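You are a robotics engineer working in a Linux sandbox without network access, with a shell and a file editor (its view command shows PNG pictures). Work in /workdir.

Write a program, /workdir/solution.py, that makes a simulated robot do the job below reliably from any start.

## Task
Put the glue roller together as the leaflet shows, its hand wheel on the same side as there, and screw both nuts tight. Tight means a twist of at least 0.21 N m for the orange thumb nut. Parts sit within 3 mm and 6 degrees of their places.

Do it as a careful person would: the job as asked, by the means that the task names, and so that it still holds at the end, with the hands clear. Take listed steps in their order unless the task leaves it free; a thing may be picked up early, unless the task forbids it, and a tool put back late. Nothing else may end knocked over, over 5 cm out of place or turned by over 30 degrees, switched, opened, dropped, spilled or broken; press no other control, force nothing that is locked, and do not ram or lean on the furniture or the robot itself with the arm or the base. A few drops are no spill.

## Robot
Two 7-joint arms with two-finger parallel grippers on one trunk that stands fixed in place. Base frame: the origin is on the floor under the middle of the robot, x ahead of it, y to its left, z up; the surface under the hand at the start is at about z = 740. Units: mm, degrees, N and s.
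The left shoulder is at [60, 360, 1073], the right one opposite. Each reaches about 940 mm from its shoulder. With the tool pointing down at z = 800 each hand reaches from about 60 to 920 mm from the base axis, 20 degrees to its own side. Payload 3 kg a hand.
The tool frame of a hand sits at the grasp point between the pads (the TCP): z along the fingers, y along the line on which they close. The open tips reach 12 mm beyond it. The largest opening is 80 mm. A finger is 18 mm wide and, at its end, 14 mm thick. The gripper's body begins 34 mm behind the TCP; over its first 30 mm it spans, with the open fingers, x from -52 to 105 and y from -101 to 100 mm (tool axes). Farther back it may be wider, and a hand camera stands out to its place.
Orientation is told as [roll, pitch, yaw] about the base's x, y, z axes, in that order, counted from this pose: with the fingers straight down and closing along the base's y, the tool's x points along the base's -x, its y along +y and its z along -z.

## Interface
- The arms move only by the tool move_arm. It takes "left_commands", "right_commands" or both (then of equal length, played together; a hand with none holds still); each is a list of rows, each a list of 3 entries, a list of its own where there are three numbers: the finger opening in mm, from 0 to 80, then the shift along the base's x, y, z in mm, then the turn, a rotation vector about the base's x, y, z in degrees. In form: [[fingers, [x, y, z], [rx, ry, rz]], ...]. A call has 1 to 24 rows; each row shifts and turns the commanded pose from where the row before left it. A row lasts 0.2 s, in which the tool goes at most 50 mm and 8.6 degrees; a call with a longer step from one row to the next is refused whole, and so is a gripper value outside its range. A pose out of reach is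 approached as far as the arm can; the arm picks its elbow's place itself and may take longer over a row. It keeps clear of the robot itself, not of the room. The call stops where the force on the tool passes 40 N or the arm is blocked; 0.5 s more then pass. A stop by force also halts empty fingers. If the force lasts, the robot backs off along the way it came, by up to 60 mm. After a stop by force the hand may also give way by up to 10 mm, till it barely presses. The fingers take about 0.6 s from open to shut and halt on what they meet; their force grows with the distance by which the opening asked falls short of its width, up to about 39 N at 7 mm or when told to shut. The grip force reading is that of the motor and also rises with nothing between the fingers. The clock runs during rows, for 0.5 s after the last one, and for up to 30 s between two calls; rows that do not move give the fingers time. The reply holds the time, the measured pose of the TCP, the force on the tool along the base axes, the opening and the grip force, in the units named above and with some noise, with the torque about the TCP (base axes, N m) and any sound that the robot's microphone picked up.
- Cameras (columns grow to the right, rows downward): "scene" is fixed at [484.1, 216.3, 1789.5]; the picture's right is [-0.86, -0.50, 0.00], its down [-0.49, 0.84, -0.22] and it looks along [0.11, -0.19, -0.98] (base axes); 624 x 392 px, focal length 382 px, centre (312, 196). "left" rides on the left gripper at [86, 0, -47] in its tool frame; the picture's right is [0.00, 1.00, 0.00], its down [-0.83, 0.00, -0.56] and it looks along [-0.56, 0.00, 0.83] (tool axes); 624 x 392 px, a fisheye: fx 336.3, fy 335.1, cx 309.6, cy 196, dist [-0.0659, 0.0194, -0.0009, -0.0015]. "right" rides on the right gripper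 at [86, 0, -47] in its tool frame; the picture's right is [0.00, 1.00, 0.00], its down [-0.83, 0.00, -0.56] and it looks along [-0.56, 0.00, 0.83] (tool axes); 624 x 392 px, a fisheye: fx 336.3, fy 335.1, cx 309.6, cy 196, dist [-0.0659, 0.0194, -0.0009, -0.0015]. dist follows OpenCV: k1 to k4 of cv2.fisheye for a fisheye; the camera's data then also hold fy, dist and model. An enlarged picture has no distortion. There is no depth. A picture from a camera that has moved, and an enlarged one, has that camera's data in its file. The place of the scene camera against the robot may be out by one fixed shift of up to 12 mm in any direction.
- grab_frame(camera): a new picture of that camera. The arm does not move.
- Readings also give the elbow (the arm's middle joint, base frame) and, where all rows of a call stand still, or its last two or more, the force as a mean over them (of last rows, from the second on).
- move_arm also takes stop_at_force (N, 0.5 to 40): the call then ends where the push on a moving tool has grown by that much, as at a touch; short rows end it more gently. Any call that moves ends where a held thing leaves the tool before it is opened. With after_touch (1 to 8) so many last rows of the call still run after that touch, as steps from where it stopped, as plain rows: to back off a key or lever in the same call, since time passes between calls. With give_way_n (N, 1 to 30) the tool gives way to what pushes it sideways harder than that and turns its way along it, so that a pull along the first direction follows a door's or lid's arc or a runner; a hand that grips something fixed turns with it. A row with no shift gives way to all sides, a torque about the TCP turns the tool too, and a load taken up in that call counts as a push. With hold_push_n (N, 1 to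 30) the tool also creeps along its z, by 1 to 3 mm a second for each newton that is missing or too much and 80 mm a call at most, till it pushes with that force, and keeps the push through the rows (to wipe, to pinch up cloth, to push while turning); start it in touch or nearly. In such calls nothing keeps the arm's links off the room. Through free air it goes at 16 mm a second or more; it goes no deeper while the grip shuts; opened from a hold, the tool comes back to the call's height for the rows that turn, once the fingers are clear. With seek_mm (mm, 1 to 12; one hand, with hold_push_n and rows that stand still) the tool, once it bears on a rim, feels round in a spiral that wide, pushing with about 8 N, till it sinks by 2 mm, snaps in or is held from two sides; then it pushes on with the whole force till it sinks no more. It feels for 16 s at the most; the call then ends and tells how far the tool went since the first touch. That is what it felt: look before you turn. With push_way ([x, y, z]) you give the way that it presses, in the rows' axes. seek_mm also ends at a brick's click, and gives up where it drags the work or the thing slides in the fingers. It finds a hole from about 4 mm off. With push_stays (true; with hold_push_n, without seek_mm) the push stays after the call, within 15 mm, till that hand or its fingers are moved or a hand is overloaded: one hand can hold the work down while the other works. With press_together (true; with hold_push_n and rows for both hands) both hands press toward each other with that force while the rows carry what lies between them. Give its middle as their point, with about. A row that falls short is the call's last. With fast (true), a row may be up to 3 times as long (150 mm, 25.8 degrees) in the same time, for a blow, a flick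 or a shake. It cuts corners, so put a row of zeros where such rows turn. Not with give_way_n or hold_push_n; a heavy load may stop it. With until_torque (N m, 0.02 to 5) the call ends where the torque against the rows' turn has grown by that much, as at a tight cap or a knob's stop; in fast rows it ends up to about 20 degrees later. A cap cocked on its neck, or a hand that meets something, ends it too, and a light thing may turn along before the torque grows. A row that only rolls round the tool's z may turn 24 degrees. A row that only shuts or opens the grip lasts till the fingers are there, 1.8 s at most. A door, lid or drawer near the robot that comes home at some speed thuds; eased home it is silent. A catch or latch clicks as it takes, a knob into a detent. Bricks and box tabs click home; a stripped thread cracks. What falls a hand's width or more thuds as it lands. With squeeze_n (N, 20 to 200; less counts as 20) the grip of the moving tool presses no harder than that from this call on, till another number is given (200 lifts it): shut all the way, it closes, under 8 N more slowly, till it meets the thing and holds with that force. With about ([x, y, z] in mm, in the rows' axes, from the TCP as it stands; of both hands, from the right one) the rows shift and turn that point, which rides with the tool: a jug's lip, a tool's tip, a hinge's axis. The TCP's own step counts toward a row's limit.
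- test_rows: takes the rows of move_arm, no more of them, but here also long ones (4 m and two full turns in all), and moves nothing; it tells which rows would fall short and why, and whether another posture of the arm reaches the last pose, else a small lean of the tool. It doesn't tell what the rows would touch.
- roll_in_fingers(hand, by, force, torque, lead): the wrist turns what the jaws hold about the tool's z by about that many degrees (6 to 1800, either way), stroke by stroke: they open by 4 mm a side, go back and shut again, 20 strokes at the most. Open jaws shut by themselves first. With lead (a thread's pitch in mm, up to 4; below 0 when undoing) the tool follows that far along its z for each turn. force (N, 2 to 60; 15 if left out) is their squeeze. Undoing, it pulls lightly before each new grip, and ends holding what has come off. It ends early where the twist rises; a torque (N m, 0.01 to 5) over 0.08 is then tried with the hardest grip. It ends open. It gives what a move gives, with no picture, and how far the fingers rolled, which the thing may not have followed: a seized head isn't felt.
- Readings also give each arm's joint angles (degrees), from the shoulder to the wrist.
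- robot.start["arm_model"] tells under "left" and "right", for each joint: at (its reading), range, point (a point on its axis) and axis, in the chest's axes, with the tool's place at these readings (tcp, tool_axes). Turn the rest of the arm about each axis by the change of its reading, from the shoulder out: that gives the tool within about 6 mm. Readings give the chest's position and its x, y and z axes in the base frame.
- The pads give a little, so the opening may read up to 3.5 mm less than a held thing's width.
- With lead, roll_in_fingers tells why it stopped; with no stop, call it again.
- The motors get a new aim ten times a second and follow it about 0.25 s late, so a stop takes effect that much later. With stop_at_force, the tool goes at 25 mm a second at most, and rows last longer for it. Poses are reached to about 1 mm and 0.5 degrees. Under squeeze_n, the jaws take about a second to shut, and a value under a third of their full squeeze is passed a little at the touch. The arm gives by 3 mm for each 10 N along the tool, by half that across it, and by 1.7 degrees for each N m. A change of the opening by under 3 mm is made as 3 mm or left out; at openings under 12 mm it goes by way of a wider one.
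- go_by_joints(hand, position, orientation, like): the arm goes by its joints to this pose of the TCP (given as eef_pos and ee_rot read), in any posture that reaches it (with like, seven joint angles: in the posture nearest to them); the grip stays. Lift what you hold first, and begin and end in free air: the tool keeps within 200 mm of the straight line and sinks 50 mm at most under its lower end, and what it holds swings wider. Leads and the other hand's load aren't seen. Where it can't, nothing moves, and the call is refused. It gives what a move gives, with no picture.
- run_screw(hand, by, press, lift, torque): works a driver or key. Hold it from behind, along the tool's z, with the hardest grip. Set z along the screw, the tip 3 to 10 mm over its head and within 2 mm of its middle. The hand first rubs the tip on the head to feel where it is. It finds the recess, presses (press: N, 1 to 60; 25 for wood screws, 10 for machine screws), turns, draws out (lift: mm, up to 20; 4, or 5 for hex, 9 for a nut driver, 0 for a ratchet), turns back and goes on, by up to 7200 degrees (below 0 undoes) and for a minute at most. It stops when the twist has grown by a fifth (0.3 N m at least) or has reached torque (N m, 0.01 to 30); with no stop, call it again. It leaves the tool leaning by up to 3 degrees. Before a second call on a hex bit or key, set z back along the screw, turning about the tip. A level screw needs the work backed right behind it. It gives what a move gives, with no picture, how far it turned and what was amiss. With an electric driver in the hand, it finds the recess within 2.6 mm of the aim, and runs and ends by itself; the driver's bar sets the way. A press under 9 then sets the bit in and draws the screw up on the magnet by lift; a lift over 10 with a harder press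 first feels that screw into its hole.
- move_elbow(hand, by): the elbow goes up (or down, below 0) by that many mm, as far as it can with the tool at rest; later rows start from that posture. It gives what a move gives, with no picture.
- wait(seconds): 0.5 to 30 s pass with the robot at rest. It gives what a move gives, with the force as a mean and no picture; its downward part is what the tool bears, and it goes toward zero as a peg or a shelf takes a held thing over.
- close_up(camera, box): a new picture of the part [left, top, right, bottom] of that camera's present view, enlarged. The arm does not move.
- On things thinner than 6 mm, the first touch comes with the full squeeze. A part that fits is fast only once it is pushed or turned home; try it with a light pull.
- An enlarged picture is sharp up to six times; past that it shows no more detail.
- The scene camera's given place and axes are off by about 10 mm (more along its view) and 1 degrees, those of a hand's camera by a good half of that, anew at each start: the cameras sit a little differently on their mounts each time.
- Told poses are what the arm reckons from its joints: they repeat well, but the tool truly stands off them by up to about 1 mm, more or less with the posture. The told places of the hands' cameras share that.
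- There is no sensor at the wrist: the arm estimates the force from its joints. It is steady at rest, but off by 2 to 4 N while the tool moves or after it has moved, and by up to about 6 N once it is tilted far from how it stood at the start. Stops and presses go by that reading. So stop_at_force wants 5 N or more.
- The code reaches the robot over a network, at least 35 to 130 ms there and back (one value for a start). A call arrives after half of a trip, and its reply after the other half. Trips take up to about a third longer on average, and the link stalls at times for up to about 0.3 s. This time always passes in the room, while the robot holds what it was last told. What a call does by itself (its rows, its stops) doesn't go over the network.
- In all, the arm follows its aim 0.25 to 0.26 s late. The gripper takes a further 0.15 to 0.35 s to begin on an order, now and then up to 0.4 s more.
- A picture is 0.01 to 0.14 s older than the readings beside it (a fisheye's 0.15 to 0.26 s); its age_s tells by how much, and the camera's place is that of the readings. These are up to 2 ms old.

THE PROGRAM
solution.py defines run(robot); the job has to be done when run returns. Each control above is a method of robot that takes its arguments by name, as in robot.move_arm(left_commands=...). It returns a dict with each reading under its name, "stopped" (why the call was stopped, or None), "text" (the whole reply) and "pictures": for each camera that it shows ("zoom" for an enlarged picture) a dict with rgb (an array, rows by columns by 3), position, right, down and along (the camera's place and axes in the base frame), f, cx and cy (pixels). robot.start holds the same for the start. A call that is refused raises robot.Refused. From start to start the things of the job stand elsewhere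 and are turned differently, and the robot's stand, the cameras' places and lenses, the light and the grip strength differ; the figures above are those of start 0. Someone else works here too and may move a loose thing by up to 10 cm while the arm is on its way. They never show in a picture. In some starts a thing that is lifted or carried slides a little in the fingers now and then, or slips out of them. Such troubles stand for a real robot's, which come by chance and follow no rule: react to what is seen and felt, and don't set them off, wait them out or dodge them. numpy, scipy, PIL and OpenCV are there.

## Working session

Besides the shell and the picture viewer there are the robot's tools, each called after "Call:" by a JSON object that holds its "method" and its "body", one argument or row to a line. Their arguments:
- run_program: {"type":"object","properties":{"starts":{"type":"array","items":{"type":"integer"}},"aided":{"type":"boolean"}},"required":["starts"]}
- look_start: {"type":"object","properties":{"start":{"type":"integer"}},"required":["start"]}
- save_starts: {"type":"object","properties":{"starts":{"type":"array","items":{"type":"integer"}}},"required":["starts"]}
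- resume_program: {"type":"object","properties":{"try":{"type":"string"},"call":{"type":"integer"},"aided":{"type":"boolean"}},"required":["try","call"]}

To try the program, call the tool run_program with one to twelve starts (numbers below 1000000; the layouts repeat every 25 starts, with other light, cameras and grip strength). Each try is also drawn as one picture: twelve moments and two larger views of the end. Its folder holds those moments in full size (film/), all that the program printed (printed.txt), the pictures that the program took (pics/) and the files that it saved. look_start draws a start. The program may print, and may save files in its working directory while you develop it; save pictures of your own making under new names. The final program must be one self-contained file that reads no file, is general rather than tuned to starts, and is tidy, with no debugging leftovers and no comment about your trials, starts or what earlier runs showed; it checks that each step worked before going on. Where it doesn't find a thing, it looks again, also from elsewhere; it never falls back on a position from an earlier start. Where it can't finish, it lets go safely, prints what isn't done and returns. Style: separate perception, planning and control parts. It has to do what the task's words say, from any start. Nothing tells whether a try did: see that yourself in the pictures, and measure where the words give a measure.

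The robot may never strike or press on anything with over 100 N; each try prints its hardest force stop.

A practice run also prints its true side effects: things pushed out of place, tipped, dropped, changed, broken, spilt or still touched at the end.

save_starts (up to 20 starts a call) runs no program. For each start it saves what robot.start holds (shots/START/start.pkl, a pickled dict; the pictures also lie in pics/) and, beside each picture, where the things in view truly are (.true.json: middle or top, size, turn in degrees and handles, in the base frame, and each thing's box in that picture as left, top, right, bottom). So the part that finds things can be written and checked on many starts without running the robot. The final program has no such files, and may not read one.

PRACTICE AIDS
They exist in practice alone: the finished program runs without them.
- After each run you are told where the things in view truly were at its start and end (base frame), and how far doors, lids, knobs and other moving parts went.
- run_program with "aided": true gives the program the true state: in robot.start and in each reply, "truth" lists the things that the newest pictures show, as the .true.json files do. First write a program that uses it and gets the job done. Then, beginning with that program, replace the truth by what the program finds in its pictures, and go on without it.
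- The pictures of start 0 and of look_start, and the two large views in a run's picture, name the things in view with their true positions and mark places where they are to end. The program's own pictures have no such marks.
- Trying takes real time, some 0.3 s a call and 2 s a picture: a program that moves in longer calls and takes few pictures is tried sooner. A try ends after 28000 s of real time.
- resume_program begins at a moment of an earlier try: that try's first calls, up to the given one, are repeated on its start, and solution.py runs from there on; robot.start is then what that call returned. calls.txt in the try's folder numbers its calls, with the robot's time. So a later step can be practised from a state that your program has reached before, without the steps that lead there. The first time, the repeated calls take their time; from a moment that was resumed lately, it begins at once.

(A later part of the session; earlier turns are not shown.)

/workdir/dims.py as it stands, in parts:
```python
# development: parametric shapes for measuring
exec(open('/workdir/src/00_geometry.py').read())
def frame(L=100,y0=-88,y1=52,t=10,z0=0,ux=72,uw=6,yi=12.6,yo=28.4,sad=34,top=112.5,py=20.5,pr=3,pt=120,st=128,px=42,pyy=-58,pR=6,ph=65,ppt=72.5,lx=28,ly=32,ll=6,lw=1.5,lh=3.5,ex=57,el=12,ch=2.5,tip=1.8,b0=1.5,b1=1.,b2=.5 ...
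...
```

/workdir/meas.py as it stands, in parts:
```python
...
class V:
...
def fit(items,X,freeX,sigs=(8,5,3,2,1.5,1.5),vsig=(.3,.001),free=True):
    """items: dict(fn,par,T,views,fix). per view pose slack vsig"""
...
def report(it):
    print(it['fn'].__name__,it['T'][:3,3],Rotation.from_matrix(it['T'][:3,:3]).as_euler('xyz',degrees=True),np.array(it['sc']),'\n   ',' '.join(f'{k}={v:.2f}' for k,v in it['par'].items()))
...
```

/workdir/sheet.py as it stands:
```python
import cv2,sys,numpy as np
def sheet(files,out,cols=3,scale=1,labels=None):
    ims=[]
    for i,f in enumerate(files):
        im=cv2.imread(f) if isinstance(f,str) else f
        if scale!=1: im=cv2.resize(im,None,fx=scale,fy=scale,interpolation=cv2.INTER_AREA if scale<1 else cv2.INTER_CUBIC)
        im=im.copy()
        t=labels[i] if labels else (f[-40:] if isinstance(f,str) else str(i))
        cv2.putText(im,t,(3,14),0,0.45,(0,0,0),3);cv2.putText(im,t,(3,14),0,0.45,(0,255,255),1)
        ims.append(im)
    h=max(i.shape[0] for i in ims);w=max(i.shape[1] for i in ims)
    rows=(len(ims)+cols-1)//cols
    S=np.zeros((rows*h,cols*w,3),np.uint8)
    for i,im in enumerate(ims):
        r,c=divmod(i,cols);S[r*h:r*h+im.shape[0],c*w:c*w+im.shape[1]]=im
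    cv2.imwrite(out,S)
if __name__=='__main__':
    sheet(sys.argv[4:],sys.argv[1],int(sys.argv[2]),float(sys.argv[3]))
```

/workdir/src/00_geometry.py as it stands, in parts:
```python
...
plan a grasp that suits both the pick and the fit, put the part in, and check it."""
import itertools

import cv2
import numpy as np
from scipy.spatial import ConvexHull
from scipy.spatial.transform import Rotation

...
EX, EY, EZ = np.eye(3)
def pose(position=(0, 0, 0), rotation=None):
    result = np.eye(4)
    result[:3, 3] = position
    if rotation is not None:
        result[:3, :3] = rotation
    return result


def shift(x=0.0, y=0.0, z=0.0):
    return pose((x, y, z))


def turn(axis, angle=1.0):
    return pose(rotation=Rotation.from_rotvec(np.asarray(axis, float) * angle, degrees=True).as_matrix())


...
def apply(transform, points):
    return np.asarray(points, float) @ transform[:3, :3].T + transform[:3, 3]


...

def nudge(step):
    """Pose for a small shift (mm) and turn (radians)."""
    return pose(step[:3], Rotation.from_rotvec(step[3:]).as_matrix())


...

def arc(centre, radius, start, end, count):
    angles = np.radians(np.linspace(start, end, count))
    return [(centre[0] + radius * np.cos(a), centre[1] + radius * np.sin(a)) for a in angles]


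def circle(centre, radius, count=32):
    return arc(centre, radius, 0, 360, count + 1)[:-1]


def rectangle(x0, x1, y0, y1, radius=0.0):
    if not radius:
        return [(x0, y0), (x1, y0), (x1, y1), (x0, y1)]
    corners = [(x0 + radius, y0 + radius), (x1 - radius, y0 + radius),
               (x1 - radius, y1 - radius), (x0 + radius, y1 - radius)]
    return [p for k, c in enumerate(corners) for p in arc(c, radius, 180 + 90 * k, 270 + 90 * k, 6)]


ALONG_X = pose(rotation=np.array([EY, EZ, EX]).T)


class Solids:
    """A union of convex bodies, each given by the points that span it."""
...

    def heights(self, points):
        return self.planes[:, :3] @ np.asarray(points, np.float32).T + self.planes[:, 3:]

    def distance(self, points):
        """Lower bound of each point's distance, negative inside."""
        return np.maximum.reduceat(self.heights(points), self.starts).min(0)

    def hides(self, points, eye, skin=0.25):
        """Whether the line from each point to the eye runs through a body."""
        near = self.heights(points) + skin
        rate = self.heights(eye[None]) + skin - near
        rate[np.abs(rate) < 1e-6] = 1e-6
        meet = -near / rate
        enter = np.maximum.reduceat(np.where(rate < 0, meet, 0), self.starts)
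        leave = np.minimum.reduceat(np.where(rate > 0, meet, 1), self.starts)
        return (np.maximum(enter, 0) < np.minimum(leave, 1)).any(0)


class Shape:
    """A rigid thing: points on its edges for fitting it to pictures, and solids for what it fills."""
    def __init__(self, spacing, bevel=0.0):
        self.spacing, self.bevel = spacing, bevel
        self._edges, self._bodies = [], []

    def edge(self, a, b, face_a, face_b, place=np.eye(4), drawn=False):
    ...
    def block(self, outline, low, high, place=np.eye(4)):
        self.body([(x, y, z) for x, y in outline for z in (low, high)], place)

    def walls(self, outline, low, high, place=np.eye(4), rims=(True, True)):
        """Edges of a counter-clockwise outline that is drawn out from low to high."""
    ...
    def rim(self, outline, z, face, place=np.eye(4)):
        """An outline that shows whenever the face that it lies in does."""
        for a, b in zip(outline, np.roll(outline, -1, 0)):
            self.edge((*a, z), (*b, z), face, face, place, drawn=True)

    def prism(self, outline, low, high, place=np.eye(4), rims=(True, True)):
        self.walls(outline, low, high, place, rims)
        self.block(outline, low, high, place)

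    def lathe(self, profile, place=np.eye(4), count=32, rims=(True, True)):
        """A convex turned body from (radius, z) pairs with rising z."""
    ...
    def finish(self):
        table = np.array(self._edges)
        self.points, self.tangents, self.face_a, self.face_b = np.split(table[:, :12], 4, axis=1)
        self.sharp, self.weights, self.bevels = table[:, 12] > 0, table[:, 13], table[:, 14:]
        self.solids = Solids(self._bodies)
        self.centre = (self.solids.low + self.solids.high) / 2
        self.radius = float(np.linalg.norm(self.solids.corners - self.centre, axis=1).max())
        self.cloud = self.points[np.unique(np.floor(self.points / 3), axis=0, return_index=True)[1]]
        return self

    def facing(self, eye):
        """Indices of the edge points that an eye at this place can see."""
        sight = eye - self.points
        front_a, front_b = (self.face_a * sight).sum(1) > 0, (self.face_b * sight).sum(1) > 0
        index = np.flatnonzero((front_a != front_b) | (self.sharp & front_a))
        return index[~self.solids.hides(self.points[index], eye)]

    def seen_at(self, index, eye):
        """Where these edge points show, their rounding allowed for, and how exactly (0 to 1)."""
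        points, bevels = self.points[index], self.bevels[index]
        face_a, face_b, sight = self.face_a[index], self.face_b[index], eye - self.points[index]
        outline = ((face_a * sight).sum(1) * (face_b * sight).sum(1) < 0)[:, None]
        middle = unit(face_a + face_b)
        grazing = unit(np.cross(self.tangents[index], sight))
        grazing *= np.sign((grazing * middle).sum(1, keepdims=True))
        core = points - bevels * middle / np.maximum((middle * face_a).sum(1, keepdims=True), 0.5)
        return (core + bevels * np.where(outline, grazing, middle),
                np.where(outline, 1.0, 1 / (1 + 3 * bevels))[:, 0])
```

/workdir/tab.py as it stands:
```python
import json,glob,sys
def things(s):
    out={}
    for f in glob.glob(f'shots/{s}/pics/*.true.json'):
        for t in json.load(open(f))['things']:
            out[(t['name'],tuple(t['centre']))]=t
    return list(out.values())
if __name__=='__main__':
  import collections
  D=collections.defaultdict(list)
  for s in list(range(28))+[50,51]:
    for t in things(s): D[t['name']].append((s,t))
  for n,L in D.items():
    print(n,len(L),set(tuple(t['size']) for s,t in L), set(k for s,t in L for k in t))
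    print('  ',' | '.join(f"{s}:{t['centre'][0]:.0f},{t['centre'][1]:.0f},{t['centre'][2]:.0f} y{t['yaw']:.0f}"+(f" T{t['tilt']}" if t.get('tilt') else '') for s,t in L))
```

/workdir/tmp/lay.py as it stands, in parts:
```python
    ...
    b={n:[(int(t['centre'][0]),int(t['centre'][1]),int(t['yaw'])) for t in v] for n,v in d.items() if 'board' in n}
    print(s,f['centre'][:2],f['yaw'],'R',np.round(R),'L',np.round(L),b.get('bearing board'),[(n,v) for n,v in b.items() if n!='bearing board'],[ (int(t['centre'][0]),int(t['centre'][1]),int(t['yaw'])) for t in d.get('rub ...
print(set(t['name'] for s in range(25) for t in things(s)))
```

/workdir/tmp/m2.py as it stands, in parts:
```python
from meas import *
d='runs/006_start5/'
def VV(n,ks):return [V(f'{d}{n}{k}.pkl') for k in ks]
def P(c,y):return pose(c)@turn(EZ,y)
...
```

View /workdir/tmp/d.png

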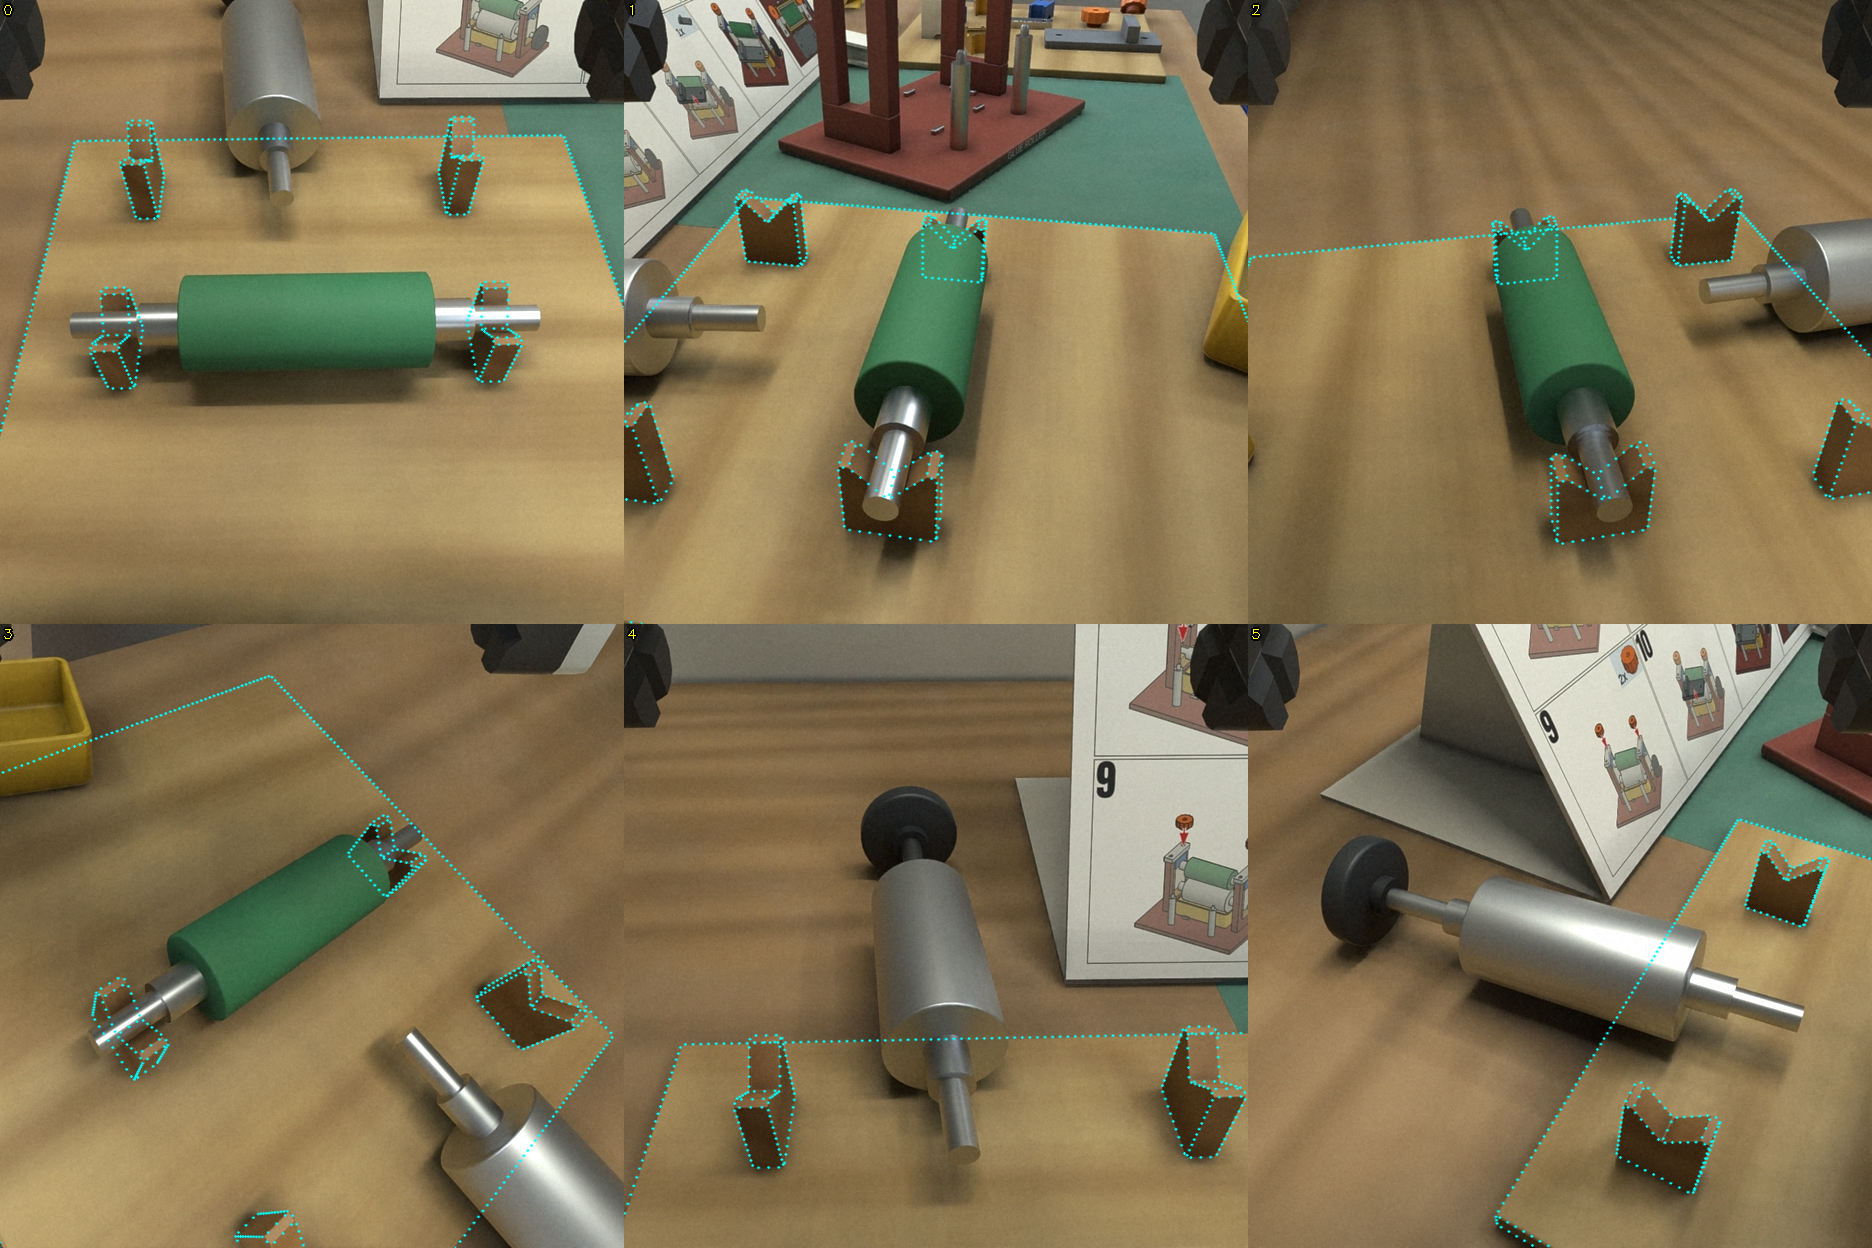

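```bash
cd /workdir; cat tmp/m2.py | head -30; cat > tmp/m6.py <<'EOF'
from meas import *
import dims
X=nudge(np.r_[.9,2.7,-1,np.radians([-.56,-.42,-.02])])
XR=nudge(np.r_[.1,-.5,-1.9,np.radians([.06,.22,.22])])
d='runs/006_start5/'
def VV(n,ks):return [V(f'{d}{n}{k}.pkl') for k in ks]
def bearing(h,top,bot,w,t,ti,c,r,b):
    s=Shape(1.,b)
    def prof(w):
        return [(-w,-h/2)]+(arc((0,-h/2),r,180,0,11) if bot else [])+[(w,-h/2),(w,h/2)]+(arc((0,h/2),r,0,-180,11) if top else [])+[(-w,h/2)]
    for lo,hi,ww,rims in((-t,-ti,w,(1,1)),(ti,t,w,(1,1)),(-ti,ti,c,(0,0))):
        s.walls(prof(ww),lo,hi,ALONG_X,rims)
        s.block(rectangle(-ww,-r,-h/2,h/2),lo,hi,ALONG_X);s.block(rectangle(r,ww,-h/2,h/2),lo,hi,ALONG_X)
        s.block(rectangle(-ww,ww,-h/2+(r if bot else 0),h/2-(r if top else 0)),lo,hi,ALONG_X)
    return s.finish()
def bronze(h=18,w=18,t=9.6,ti=6.6,c=12,r=5.5,b=.3): return bearing(h,1,0,w,t,ti,c,r,b)
def nylon(h=43,w=18,t=9.6,ti=6.6,c=12,r=5.5,b=.3): return bearing(h,1,1,w,t,ti,c,r,b)
def cap(h=17,w=18,t=9.6,ti=6.6,c=12,r=5.5,b=.3): return bearing(h,0,1,w,t,ti,c,r,b)
def bar(w=9,l=30,h=4,y=20.5,r=3.6,rc=2,b=.3):
    s=Shape(1.,b);s.prism(rectangle(-w,w,-l,l,rc),-h,h)
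    for g in(-1,1):s.rim(circle((0,g*y),r,20),h,EZ)
    return s.finish()
from tab import things
for t in things(5):print(t['name'],t['centre'],t['yaw'],t['tilt'])
for n in ('br','ny','nt','bl','bar'):print(n,pickle.load(open(f'{d}{n}0.pkl','rb'))['target'],pickle.load(open(f'{d}{n}0.pkl','rb'))['hand'])
T={t['name']+str(int(t['centre'][1])):t for t in things(5)}
def P(n):
    tg=pickle.load(open(f'{d}{n}0.pkl','rb'))['target'];t=min(things(5),key=lambda t:np.linalg.norm(np.array(t['centre'])-tg));return pose(t['centre'])@turn(EZ,t['yaw'])
its=[dict(fn=f,T=P(n),views=VV(n,range(5)),fix=['w']if f!=bar else ['l']) for f,n in((bronze,'br'),(nylon,'ny'),(cap,'bl'),(bar,'bar'))]
fit(its,XR,False,(16,12,8,6,5,4,3,2,1.5,1.5),vsig=(.5,.001))
for it in its:report(it)
EOF
./py tmp/m6.py
```

```text
from meas import *
d='runs/006_start5/'
def VV(n,ks):return [V(f'{d}{n}{k}.pkl') for k in ks]
def P(c,y):return pose(c)@turn(EZ,y)
its=[dict(fn=bronze,T=P([738,-218,757],-162),views=VV('br',[0,2,3,4])),
dict(fn=nylon,T=P([781,-261,769.5],-90),views=VV('ny',[0,1,2,3,4])),
dict(fn=cap,T=P([681,-366,756.5],165),views=VV('bl',[0,1,2,3,4])),
dict(fn=bar,T=P([698,-322,752],-90),views=VV('bar',[0,1,2,3])),
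dict(fn=table,T=P([618,-263,748],2),views=VV('ft',[0,1,2,3,4])),
dict(fn=nut,T=P([623,-341,748],89),views=VV('nut',[0,1,2,3,4]))]
# coarse camera from the nut's hole
from scipy.optimize import least_squares
obs=[]
for it,col in((its[5],'o'),(its[2],'b')):
  for v in it['views']:
    r=v.rgb.astype(int);m=((r[...,0]-r[...,1]>60)&(r[...,0]>1.55*r[...,1])) if col=='o' else (r[...,2]>1.5*r[...,0])
    n,l,st,c=cv2.connectedComponentsWithStats(m.astype(np.uint8));k=1+np.argmax(st[1:,4]-100*np.linalg.norm(c[1:]-312,axis=1))
    obs.append((v,apply(it['T'],[0,0,10.5 if col=='o' else 0]),st[k,:2]+st[k,2:4]/2))
s=least_squares(lambda x:np.r_[np.concatenate([v.proj(apply(inverse(v.T@nudge(x)),p[None]))[0]-u for v,p,u in obs]),x[2]*3,x[3:]*500],np.zeros(6),loss='soft_l1',f_scale=5);print(s.x,s.fun)
X=nudge(s.x)
X=fit(its[3:5],X,True,(20,14,10,7),free=False)
X=fit(its,X,True,(20,14,10,7,5,4,3,2,2,1.5))
for it in its:report(it)
print(X[:3,3],rotation_vector(X))
sheet([draw(it,X,k) for it,k in zip(its,(1,1,1,1,1,4))],'tmp/a.png',3)
glue roller frame [740.0, -16.0, 804.0] -114.0 0
glue trough [552.0, 198.0, 761.0] -107.0 8
steel glue roller [862.0, 283.0, 769.0] 6.0 2
rubber pressure roller [702.0, 264.0, 772.0] -89.0 0
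bronze bottom bearing [738.0, -218.0, 757.0] -162.0 0
tall nylon bearing [845.0, -179.0, 753.0] 2.0 80
blue cap bearing [781.0, -323.0, 757.0] -90.0 0
bridge bar [698.0, -322.0, 752.0] -90.0 0
bronze bottom bearing [750.0, -385.0, 757.0] 10.0 0
tall nylon bearing [781.0, -261.0, 769.0] -90.0 0
blue cap bearing [681.0, -366.0, 757.0] 165.0 0
bridge bar [850.0, -309.0, 744.0] 0.0 0
feed table [618.0, -263.0, 760.0] 2.0 0
orange thumb nut [623.0, -341.0, 756.0] 89.0 0
orange thumb nut [575.0, -422.0, 753.0] 150.0 50
roller board [700.0, 254.0, 761.0] -89.0 0
br [738, -218, 757] right
ny [781, -261, 769] right
nt [845, -179, 753] right
bl [681, -366, 757] right
bar [698, -322, 752] right
bronze [ 737.86 -217.3   757.03] [  -0.08    0.16 -162.11] [1.15 0.74 1.01 0.97 1.03] 
    h=17.98 w=18.00 t=9.53 ti=6.73 c=11.99 r=5.44 b=0.08
nylon [ 781.62 -260.68  769.71] [  0.02   0.11 -90.46] [0.96 1.05 0.97 1.06 0.97] 
    h=43.00 w=18.00 t=9.63 ti=6.60 c=12.07 r=5.41 b=0.18
cap [ 681.9  -365.84  756.7 ] [ -0.1    0.1  164.87] [1.18 1.16 1.06 1.23 1.12] 
    h=17.24 w=18.00 t=9.65 ti=6.57 c=12.04 r=5.38 b=0.27
bar [ 698.11 -322.02  752.13] [ -0.03   0.86 -90.44] [1.4  1.12 1.13 1.36 0.98] 
    w=8.88 l=30.00 h=3.85 y=20.56 r=3.66 rc=1.84 b=-0.12
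```

```bash
cd /workdir; python3 - <<'EOF'
p='src/00_geometry.py'
s=open(p).read()
s=s.replace('''import itertools

import cv2''','''import itertools
from dataclasses import dataclass, field
from functools import cached_property, lru_cache

import cv2''')
s=s.replace('''import numpy as np
from scipy.spatial''','''import numpy as np
from numpy.lib.stride_tricks import sliding_window_view
from scipy.spatial''')
s=s.replace('''    def heights(self, points):''','''    @cached_property
    def cloud(self):
        """Points along the bodies' edges."""
        lines = []
        for body in self.bodies:
            pairs = {tuple(sorted(pair)) for face in ConvexHull(body).simplices
                     for pair in itertools.combinations(face, 2)}
            lines += [np.linspace(body[a], body[b], int(np.linalg.norm(body[a] - body[b]) / 4) + 2)
                      for a, b in pairs]
        points = np.vstack([self.corners] + lines)
        return points[np.unique(np.floor(points / 2.5), axis=0, return_index=True)[1]]

    def heights(self, points):''')
s=s.replace('''    def hides(self, points, eye''','''    def clearance(self, points, enough):
        """Least distance of the points, or `enough` if all are farther."""
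        near = points[((points > self.low - enough) & (points < self.high + enough)).all(1)]
        return min(enough, float(self.distance(near).min())) if len(near) else enough

    def hides(self, points, eye''')
s=s.replace('''        self.cloud = self.points[np.unique(np.floor(self.points / 3), axis=0, return_index=True)[1]]
''','')
s=s.replace('''def nudge(step):
    """Pose for a small shift (mm) and turn (radians)."""
    return pose(step[:3], Rotation.from_rotvec(step[3:]).as_matrix())
''','''def nudge(steps):
    """Poses for shifts (mm) and turns (radians), six numbers each."""
    steps = np.asarray(steps, float)
    result = np.tile(np.eye(4), steps.shape[:-1] + (1, 1))
    result[..., :3, 3] = steps[..., :3]
    result[..., :3, :3] = Rotation.from_rotvec(steps[..., 3:]).as_matrix()
    return result
''')
s=s.replace('''def arc(centre''','''def sphere_points(count):
    heights = 1 - (2 * np.arange(count) + 1) / count
    angles = np.arange(count) * np.pi * (3 - np.sqrt(5))
    return np.c_[np.sqrt(1 - heights ** 2)[:, None] * np.c_[np.cos(angles), np.sin(angles)], heights]


def arc(centre''')
s=s.replace('''        self._edges, self._bodies = [], []
''','''        self._edges, self._bodies, self._outlines = [], [], {}
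''')
s=s.replace('''    def seen_at(self, index, eye):''','''    def outline(self, direction, count=80):
        """Indices of evenly spread edge points that show from about this direction."""
        key = int(np.argmax(DIRECTIONS @ direction))
        if key not in self._outlines:
            index = self.facing(self.centre + 350 * DIRECTIONS[key])
            total = np.cumsum(self.weights[index])
            self._outlines[key] = index[np.searchsorted(total, (np.arange(count) + 0.5) * total[-1] / count)]
        return self._outlines[key]

    def seen_at(self, index, eye):''')
s=s.replace('''ALONG_X = pose(rotation=np.array([EY, EZ, EX]).T)
''','''ALONG_X = pose(rotation=np.array([EY, EZ, EX]).T)
DIRECTIONS = sphere_points(400)
''')
open(p,'w').write(s)
EOF
cat > src/10_parts.py <<'EOF'


# ======================================================================================
# The kit: shapes, where they may be gripped, and the leaflet's steps
# ======================================================================================
TABLE_TOP = 740.0
BOARD_THICKNESS = 8.0
UPRIGHT_X, POST_Y, POST_TOP, STUD_TOP = 72.0, 20.5, 112.8, 128.0
FINGER_TIP = 12.3
FULL_OPENING = 80.0


def frame_shape():
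    """Origin on the table under the rollers' middle; x points to the hand wheel, y away from the feed."""
    shape = Shape(3, 1.2)
    shape.prism(rectangle(-100, 100, -88, 52), 0, 10)
    for side in (-1, 1):
        low, high = side * UPRIGHT_X - 6, side * UPRIGHT_X + 6
        shape.bevel = 1.2
        shape.walls([(-28.4, 10), (28.4, 10), (28.4, POST_TOP), (12.6, POST_TOP), (12.6, 34),
                     (-12.6, 34), (-12.6, POST_TOP), (-28.4, POST_TOP)], low, high, ALONG_X)
        for y0, y1, top in ((-28.4, 28.4, 34), (-28.4, -12.6, POST_TOP), (12.6, 28.4, POST_TOP)):
            shape.block(rectangle(y0, y1, 10, top), low, high, ALONG_X)
        shape.bevel = 0
        shape.lathe([(6, 10), (6, 65)], shift(side * 42, -58), 24)
        for x, y, foot, top in ((UPRIGHT_X, -POST_Y, POST_TOP, 120), (UPRIGHT_X, POST_Y, POST_TOP, STUD_TOP),
                                (42, -58, 65, 72.6)):
            shape.lathe([(3, foot), (3, top - 1.85), (1.87, top)], shift(side * x, y), 16)
        shape.bevel = 0.7
        for x, y, dx, dy in ((27.1, -32.5, 5.8, 1.4), (27.1, 32.5, 5.8, 1.4), (56.5, 0, 1.4, 11.9)):
            shape.prism(rectangle(side * x - dx, side * x + dx, y - dy, y + dy), 10, 12.8)
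    return shape.finish()


def board_shape(cradles):
    shape = Shape(4, 1.0)
    shape.prism(rectangle(-125, 125, -130, 130), 0, BOARD_THICKNESS)
    shape.spacing, shape.bevel = 3, 0.5
    for x, (y, top) in itertools.product((-82, 62), cradles):
        shape.walls([(y - 14, 8), (y + 14, 8), (y + 14, top), (y + 11, top), (y, top - 11),
                     (y - 11, top), (y - 14, top)], x - 5, x + 5, ALONG_X)
        for side in (-1, 1):
            shape.block([(y, 8), (y + 14 * side, 8), (y + 14 * side, top), (y + 11 * side, top),
                         (y, top - 11)], x - 5, x + 5, ALONG_X)
    return shape.finish()


def leaflet_shape():
    shape = Shape(6)
    panel = shift(z=5) @ turn(EX, 60)
    shape.prism(rectangle(-210, 210, 0, 300), -3, 0, panel)
    for y in (8.3, 95.9, 181, 269):
        shape.edge((-201.6, y, 0), (201.6, y, 0), EZ, EZ, panel, drawn=True)
    for x in np.arange(-2, 3) * 100.8:
        shape.edge((x, 8.3, 0), (x, 269, 0), EZ, EZ, panel, drawn=True)
    shape.block([(3, 0), (170, 0), (150, 260)], -208, 208, ALONG_X)
    return shape.finish()


def bearing_shape(height, groove_above, groove_below):
    shape = Shape(1.2, 0.2)
    half, radius = height / 2, 5.43
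    below = arc((0, -half), radius, 180, 0, 11) if groove_below else []
    above = arc((0, half), radius, 0, -180, 11) if groove_above else []
    for low, high, width in ((-9.6, -6.6, 18), (6.6, 9.6, 18), (-6.6, 6.6, 12)):
        shape.walls([(-width, -half), *below, (width, -half), (width, half), *above, (-width, half)],
                    low, high, ALONG_X, rims=(width > 12, width > 12))
        for outline in (rectangle(-width, -radius, -half, half), rectangle(radius, width, -half, half),
                        rectangle(-width, width, radius * groove_below - half, half - radius * groove_above)):
            shape.block(outline, low, high, ALONG_X)
    return shape.finish()


def bar_shape():
    shape = Shape(1.2, 0.2)
    shape.prism(rectangle(-9, 9, -30, 30, 2), -4, 4)
    for y, side in itertools.product((-POST_Y, POST_Y), (-1, 1)):
        shape.rim(circle((0, y), 3.65, 20), 4 * side, side * EZ)
    return shape.finish()


def nut_shape():
    shape = Shape(1.2)
    radii = np.tile([13.87, 14.39, 15, 14.39], 12)
    shape.walls(radii[:, None] * circle((0, 0), 1, 48), 6, 17)
    shape.block(circle((0, 0), 14.3, 12), 6, 17)
    shape.lathe([(8, 0), (8, 6)], rims=(True, False))
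    shape.rim(circle((0, 0), 3.4, 20), 17, EZ)
    shape.rim(circle((0, 0), 3.4, 20), 0, -EZ)
    return shape.finish()


def feed_table_shape():
    shape = Shape(2, 0.4)
    shape.prism(rectangle(-56, 56, -26, 26, 3), 0, 8)
    shape.prism(rectangle(-33, -21, -24, 24), 8, 24)
    for x in (-42, 42):
        shape.rim(circle((x, 0), 3.6, 20), 8, EZ)
        shape.rim(circle((x, 0), 3.6, 20), 0, -EZ)
    return shape.finish()


def trough_shape():
    shape = Shape(2.5, 1.0)
    shape.walls(rectangle(-53.8, 53.8, -28.75, 28.75, 4.2), 1, 29.7)
    shape.rim(rectangle(-51.3, 51.3, -26.3, 26.3, 3), 29.7, EZ)
    shape.block(rectangle(-52, 52, -27, 27), 0, 2)
    for side in (-1, 1):
        shape.block(rectangle(-52, 52, side * 26.3, side * 28.75), 1, 29.7)
        shape.block(rectangle(side * 51.3, side * 53.8, -27, 27), 1, 29.7)
    return shape.finish()


def roller_shape(radius, hand_wheel):
    shape = Shape(2.5)
    shape.lathe([(radius, -45), (radius, 45)], ALONG_X, 48)
    for place, end in ((ALONG_X, 92 if hand_wheel else 86), (turn(EZ, 180) @ ALONG_X, 86)):
        shape.lathe([(8, 45), (8, 61)], place, 24)
        shape.lathe([(5, 61), (5, end)], place, 24)
    if hand_wheel:
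        shape.lathe([(9, 92), (9, 100)], ALONG_X, 24)
        shape.lathe([(23, 100), (25, 102), (25, 110), (23, 112)], ALONG_X, 48)
    return shape.finish()


@lru_cache(maxsize=None)
def hand_solids(inner, outer):
    """The hand in the tool frame, with the room that its fingers sweep between two openings."""
    def layers(*sections):
        return [(x, y, z) for x0, x1, y0, y1, z in sections for x, y in rectangle(x0, x1, y0, y1)]

    inner, outer = inner / 2, outer / 2
    bodies = [layers((-18, 18, -98, 98, -34), (-20, 20, -103, 103, -44), (-28, 28, -100, 100, -105)),
              layers((-52, -28, -17, 17, -83), (-52, -28, -17, 17, -45)),
              [(x, y, z) for x, z in ((74, -62), (92, -47), (100, -47), (112, -68), (92, -84)) for y in (-17, 17)],
              [(x, y, z) for x, z in ((28, -88), (28, -100), (85, -78), (80, -67)) for y in (-6, 6)],
              [(x, y, z) for x, y in circle((0, 0), 50, 12) for z in (-105, -260)]]
    for side in (-1, 1):
        bodies += [layers((-9, 9, side * inner, side * (outer + 14.5), FINGER_TIP),
                          (-9, 9, side * inner, side * (outer + 14.5), -5)),
                   layers((-9, 9, side * (inner + 2), side * (outer + 14.5), -5),
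                          (-11, 11, side * (inner + 2), side * (outer + 26.5), -23),
                          (-11, 11, side * (inner + 2), side * (outer + 26.5), -34))]
    return Solids(bodies)


@dataclass(eq=False)
class Grip:
    """A pair of faces for the pads: boxes between them, in the part's frame, and the ways to take them."""
    axis: np.ndarray
    boxes: list
    bites: tuple
    offsets: tuple = (0,)
    angles: tuple = tuple(range(0, 360, 15))


@dataclass(eq=False)
class Kind:
    name: str
    shape: Shape
    colour: str = None
    twins: tuple = (np.eye(4),)
    grips: tuple = ()
    stands: bool = False
    rolls: bool = False


@dataclass(eq=False)
class Step:
    """One part's place in the frame, and how far above it the part is lined up."""
    kind: Kind
    seat: np.ndarray
    entry: float
    fall: float = 0.0


HALF_TURN = (np.eye(4), turn(EZ, 180))
BOX_TURNS = HALF_TURN + (turn(EX, 180), turn(EY, 180))


def bearing_kind(name, colour, height, groove_above, groove_below):
    half = height / 2
    flanges = [((x - 1.5, -18, -half), (x + 1.5, 18, half)) for x in (-8.1, 8.1)]
    grips = (Grip(EX, [((-9.6, -18, -half), (9.6, 18, half))], (7.5, 10.3, 14, 19), (0, -6, 6)),
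             Grip(EY, flanges, (10, 14, 19), (0, -5, 5)))
    twins = BOX_TURNS if groove_above == groove_below else HALF_TURN
    return Kind(name, bearing_shape(height, groove_above, groove_below), colour, twins, grips)


def roller_kind(name, colour, radius, hand_wheel):
    grip = Grip(EY, [((-45, -radius, -5), (45, radius, 5))], (13.8,), (0, -10, 10, -16, 16, -24, 24),
                (0, -10, 10, -20, 20, -30, 30))
    twins = [turn(EX, angle) @ flip for angle in (0, -10, 10, -20, 20, -30, 30)
             for flip in HALF_TURN[:1 if hand_wheel else 2]]
    return Kind(name, roller_shape(radius, hand_wheel), colour, tuple(twins), (grip,), rolls=True)


FRAME = Kind("frame", frame_shape(), "red", stands=True)
LEAFLET = Kind("leaflet", leaflet_shape(), "grey", stands=True)
BEARING_BOARD = Kind("bearing board", board_shape(()), twins=HALF_TURN, stands=True)
ROLLER_BOARD = Kind("roller board", board_shape(((2, 36), (90, 42))), stands=True)
TROUGH = Kind("glue trough", trough_shape(), "gold", HALF_TURN, (
    Grip(EY, [((-50, -28.75, 1), (50, 28.75, 29.7))], (12, 16, 22), (0, -10, 10, -18, 18, -30, 30)),))
BRONZE = bearing_kind("bronze bearing", "gold", 18, True, False)
NYLON = bearing_kind("nylon bearing", "grey", 43, True, True)
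CAP = bearing_kind("blue cap", "blue", 17.25, False, True)
STEEL = roller_kind("steel roller", "grey", 22, True)
RUBBER = roller_kind("rubber roller", "green", 18, False)
BAR = Kind("bridge bar", bar_shape(), "grey", BOX_TURNS, (
    Grip(EX, [((-9, -28, -4), (9, 28, 4))], (6.3, 8, 11), (0, -8, 8, -16, 16)),
    Grip(EY, [((-7, -30, -4), (7, 30, 4))], (6.3, 8, 11))))
NUT = Kind("thumb nut", nut_shape(), "orange", tuple(turn(EZ, angle) for angle in range(0, 360, 30)), (
    Grip(EY, [((-5, -14.5, 6), (5, 14.5, 17))], (11, 14)),))
FEED_TABLE = Kind("feed table", feed_table_shape(), "grey", grips=(
    Grip(EX, [((-33, -24, 8), (-21, 24, 24))], (12.5, 9), (0, -8, 8, -14, 14)),
    Grip(EY, [((-53, -26, 0), (53, 26, 8))], (6.3, 8, 12), (0, -12, 12, 24, -40))))

SIDES = (-UPRIGHT_X, UPRIGHT_X)
STEPS = [Step(TROUGH, shift(z=10), 7),
         *[Step(BRONZE, shift(x, 0, 43), 82, fall=46) for x in SIDES],
         Step(STEEL, shift(z=52), 13),
         *[Step(NYLON, shift(x, 0, 73.5), 64, fall=5) for x in SIDES],
         Step(RUBBER, shift(z=95), 13),
         *[Step(CAP, shift(x, 0, 103.6), 21, fall=4) for x in SIDES],
         *[Step(BAR, shift(x, 0, POST_TOP + 4), 18, fall=2) for x in SIDES],
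         *[Step(NUT, shift(x, POST_Y, POST_TOP + 8), 10) for x in SIDES],
         Step(FEED_TABLE, shift(0, -58, 65), 10.5, fall=2)]


@dataclass(eq=False)
class Thing:
    kind: Kind
    pose: np.ndarray
    step: Step = None

    @property
    def centre(self):
        return apply(self.pose, self.kind.shape.centre)

    @property
    def solids(self):
        return self.kind.shape.solids
EOF
```

```text
(no output)
```

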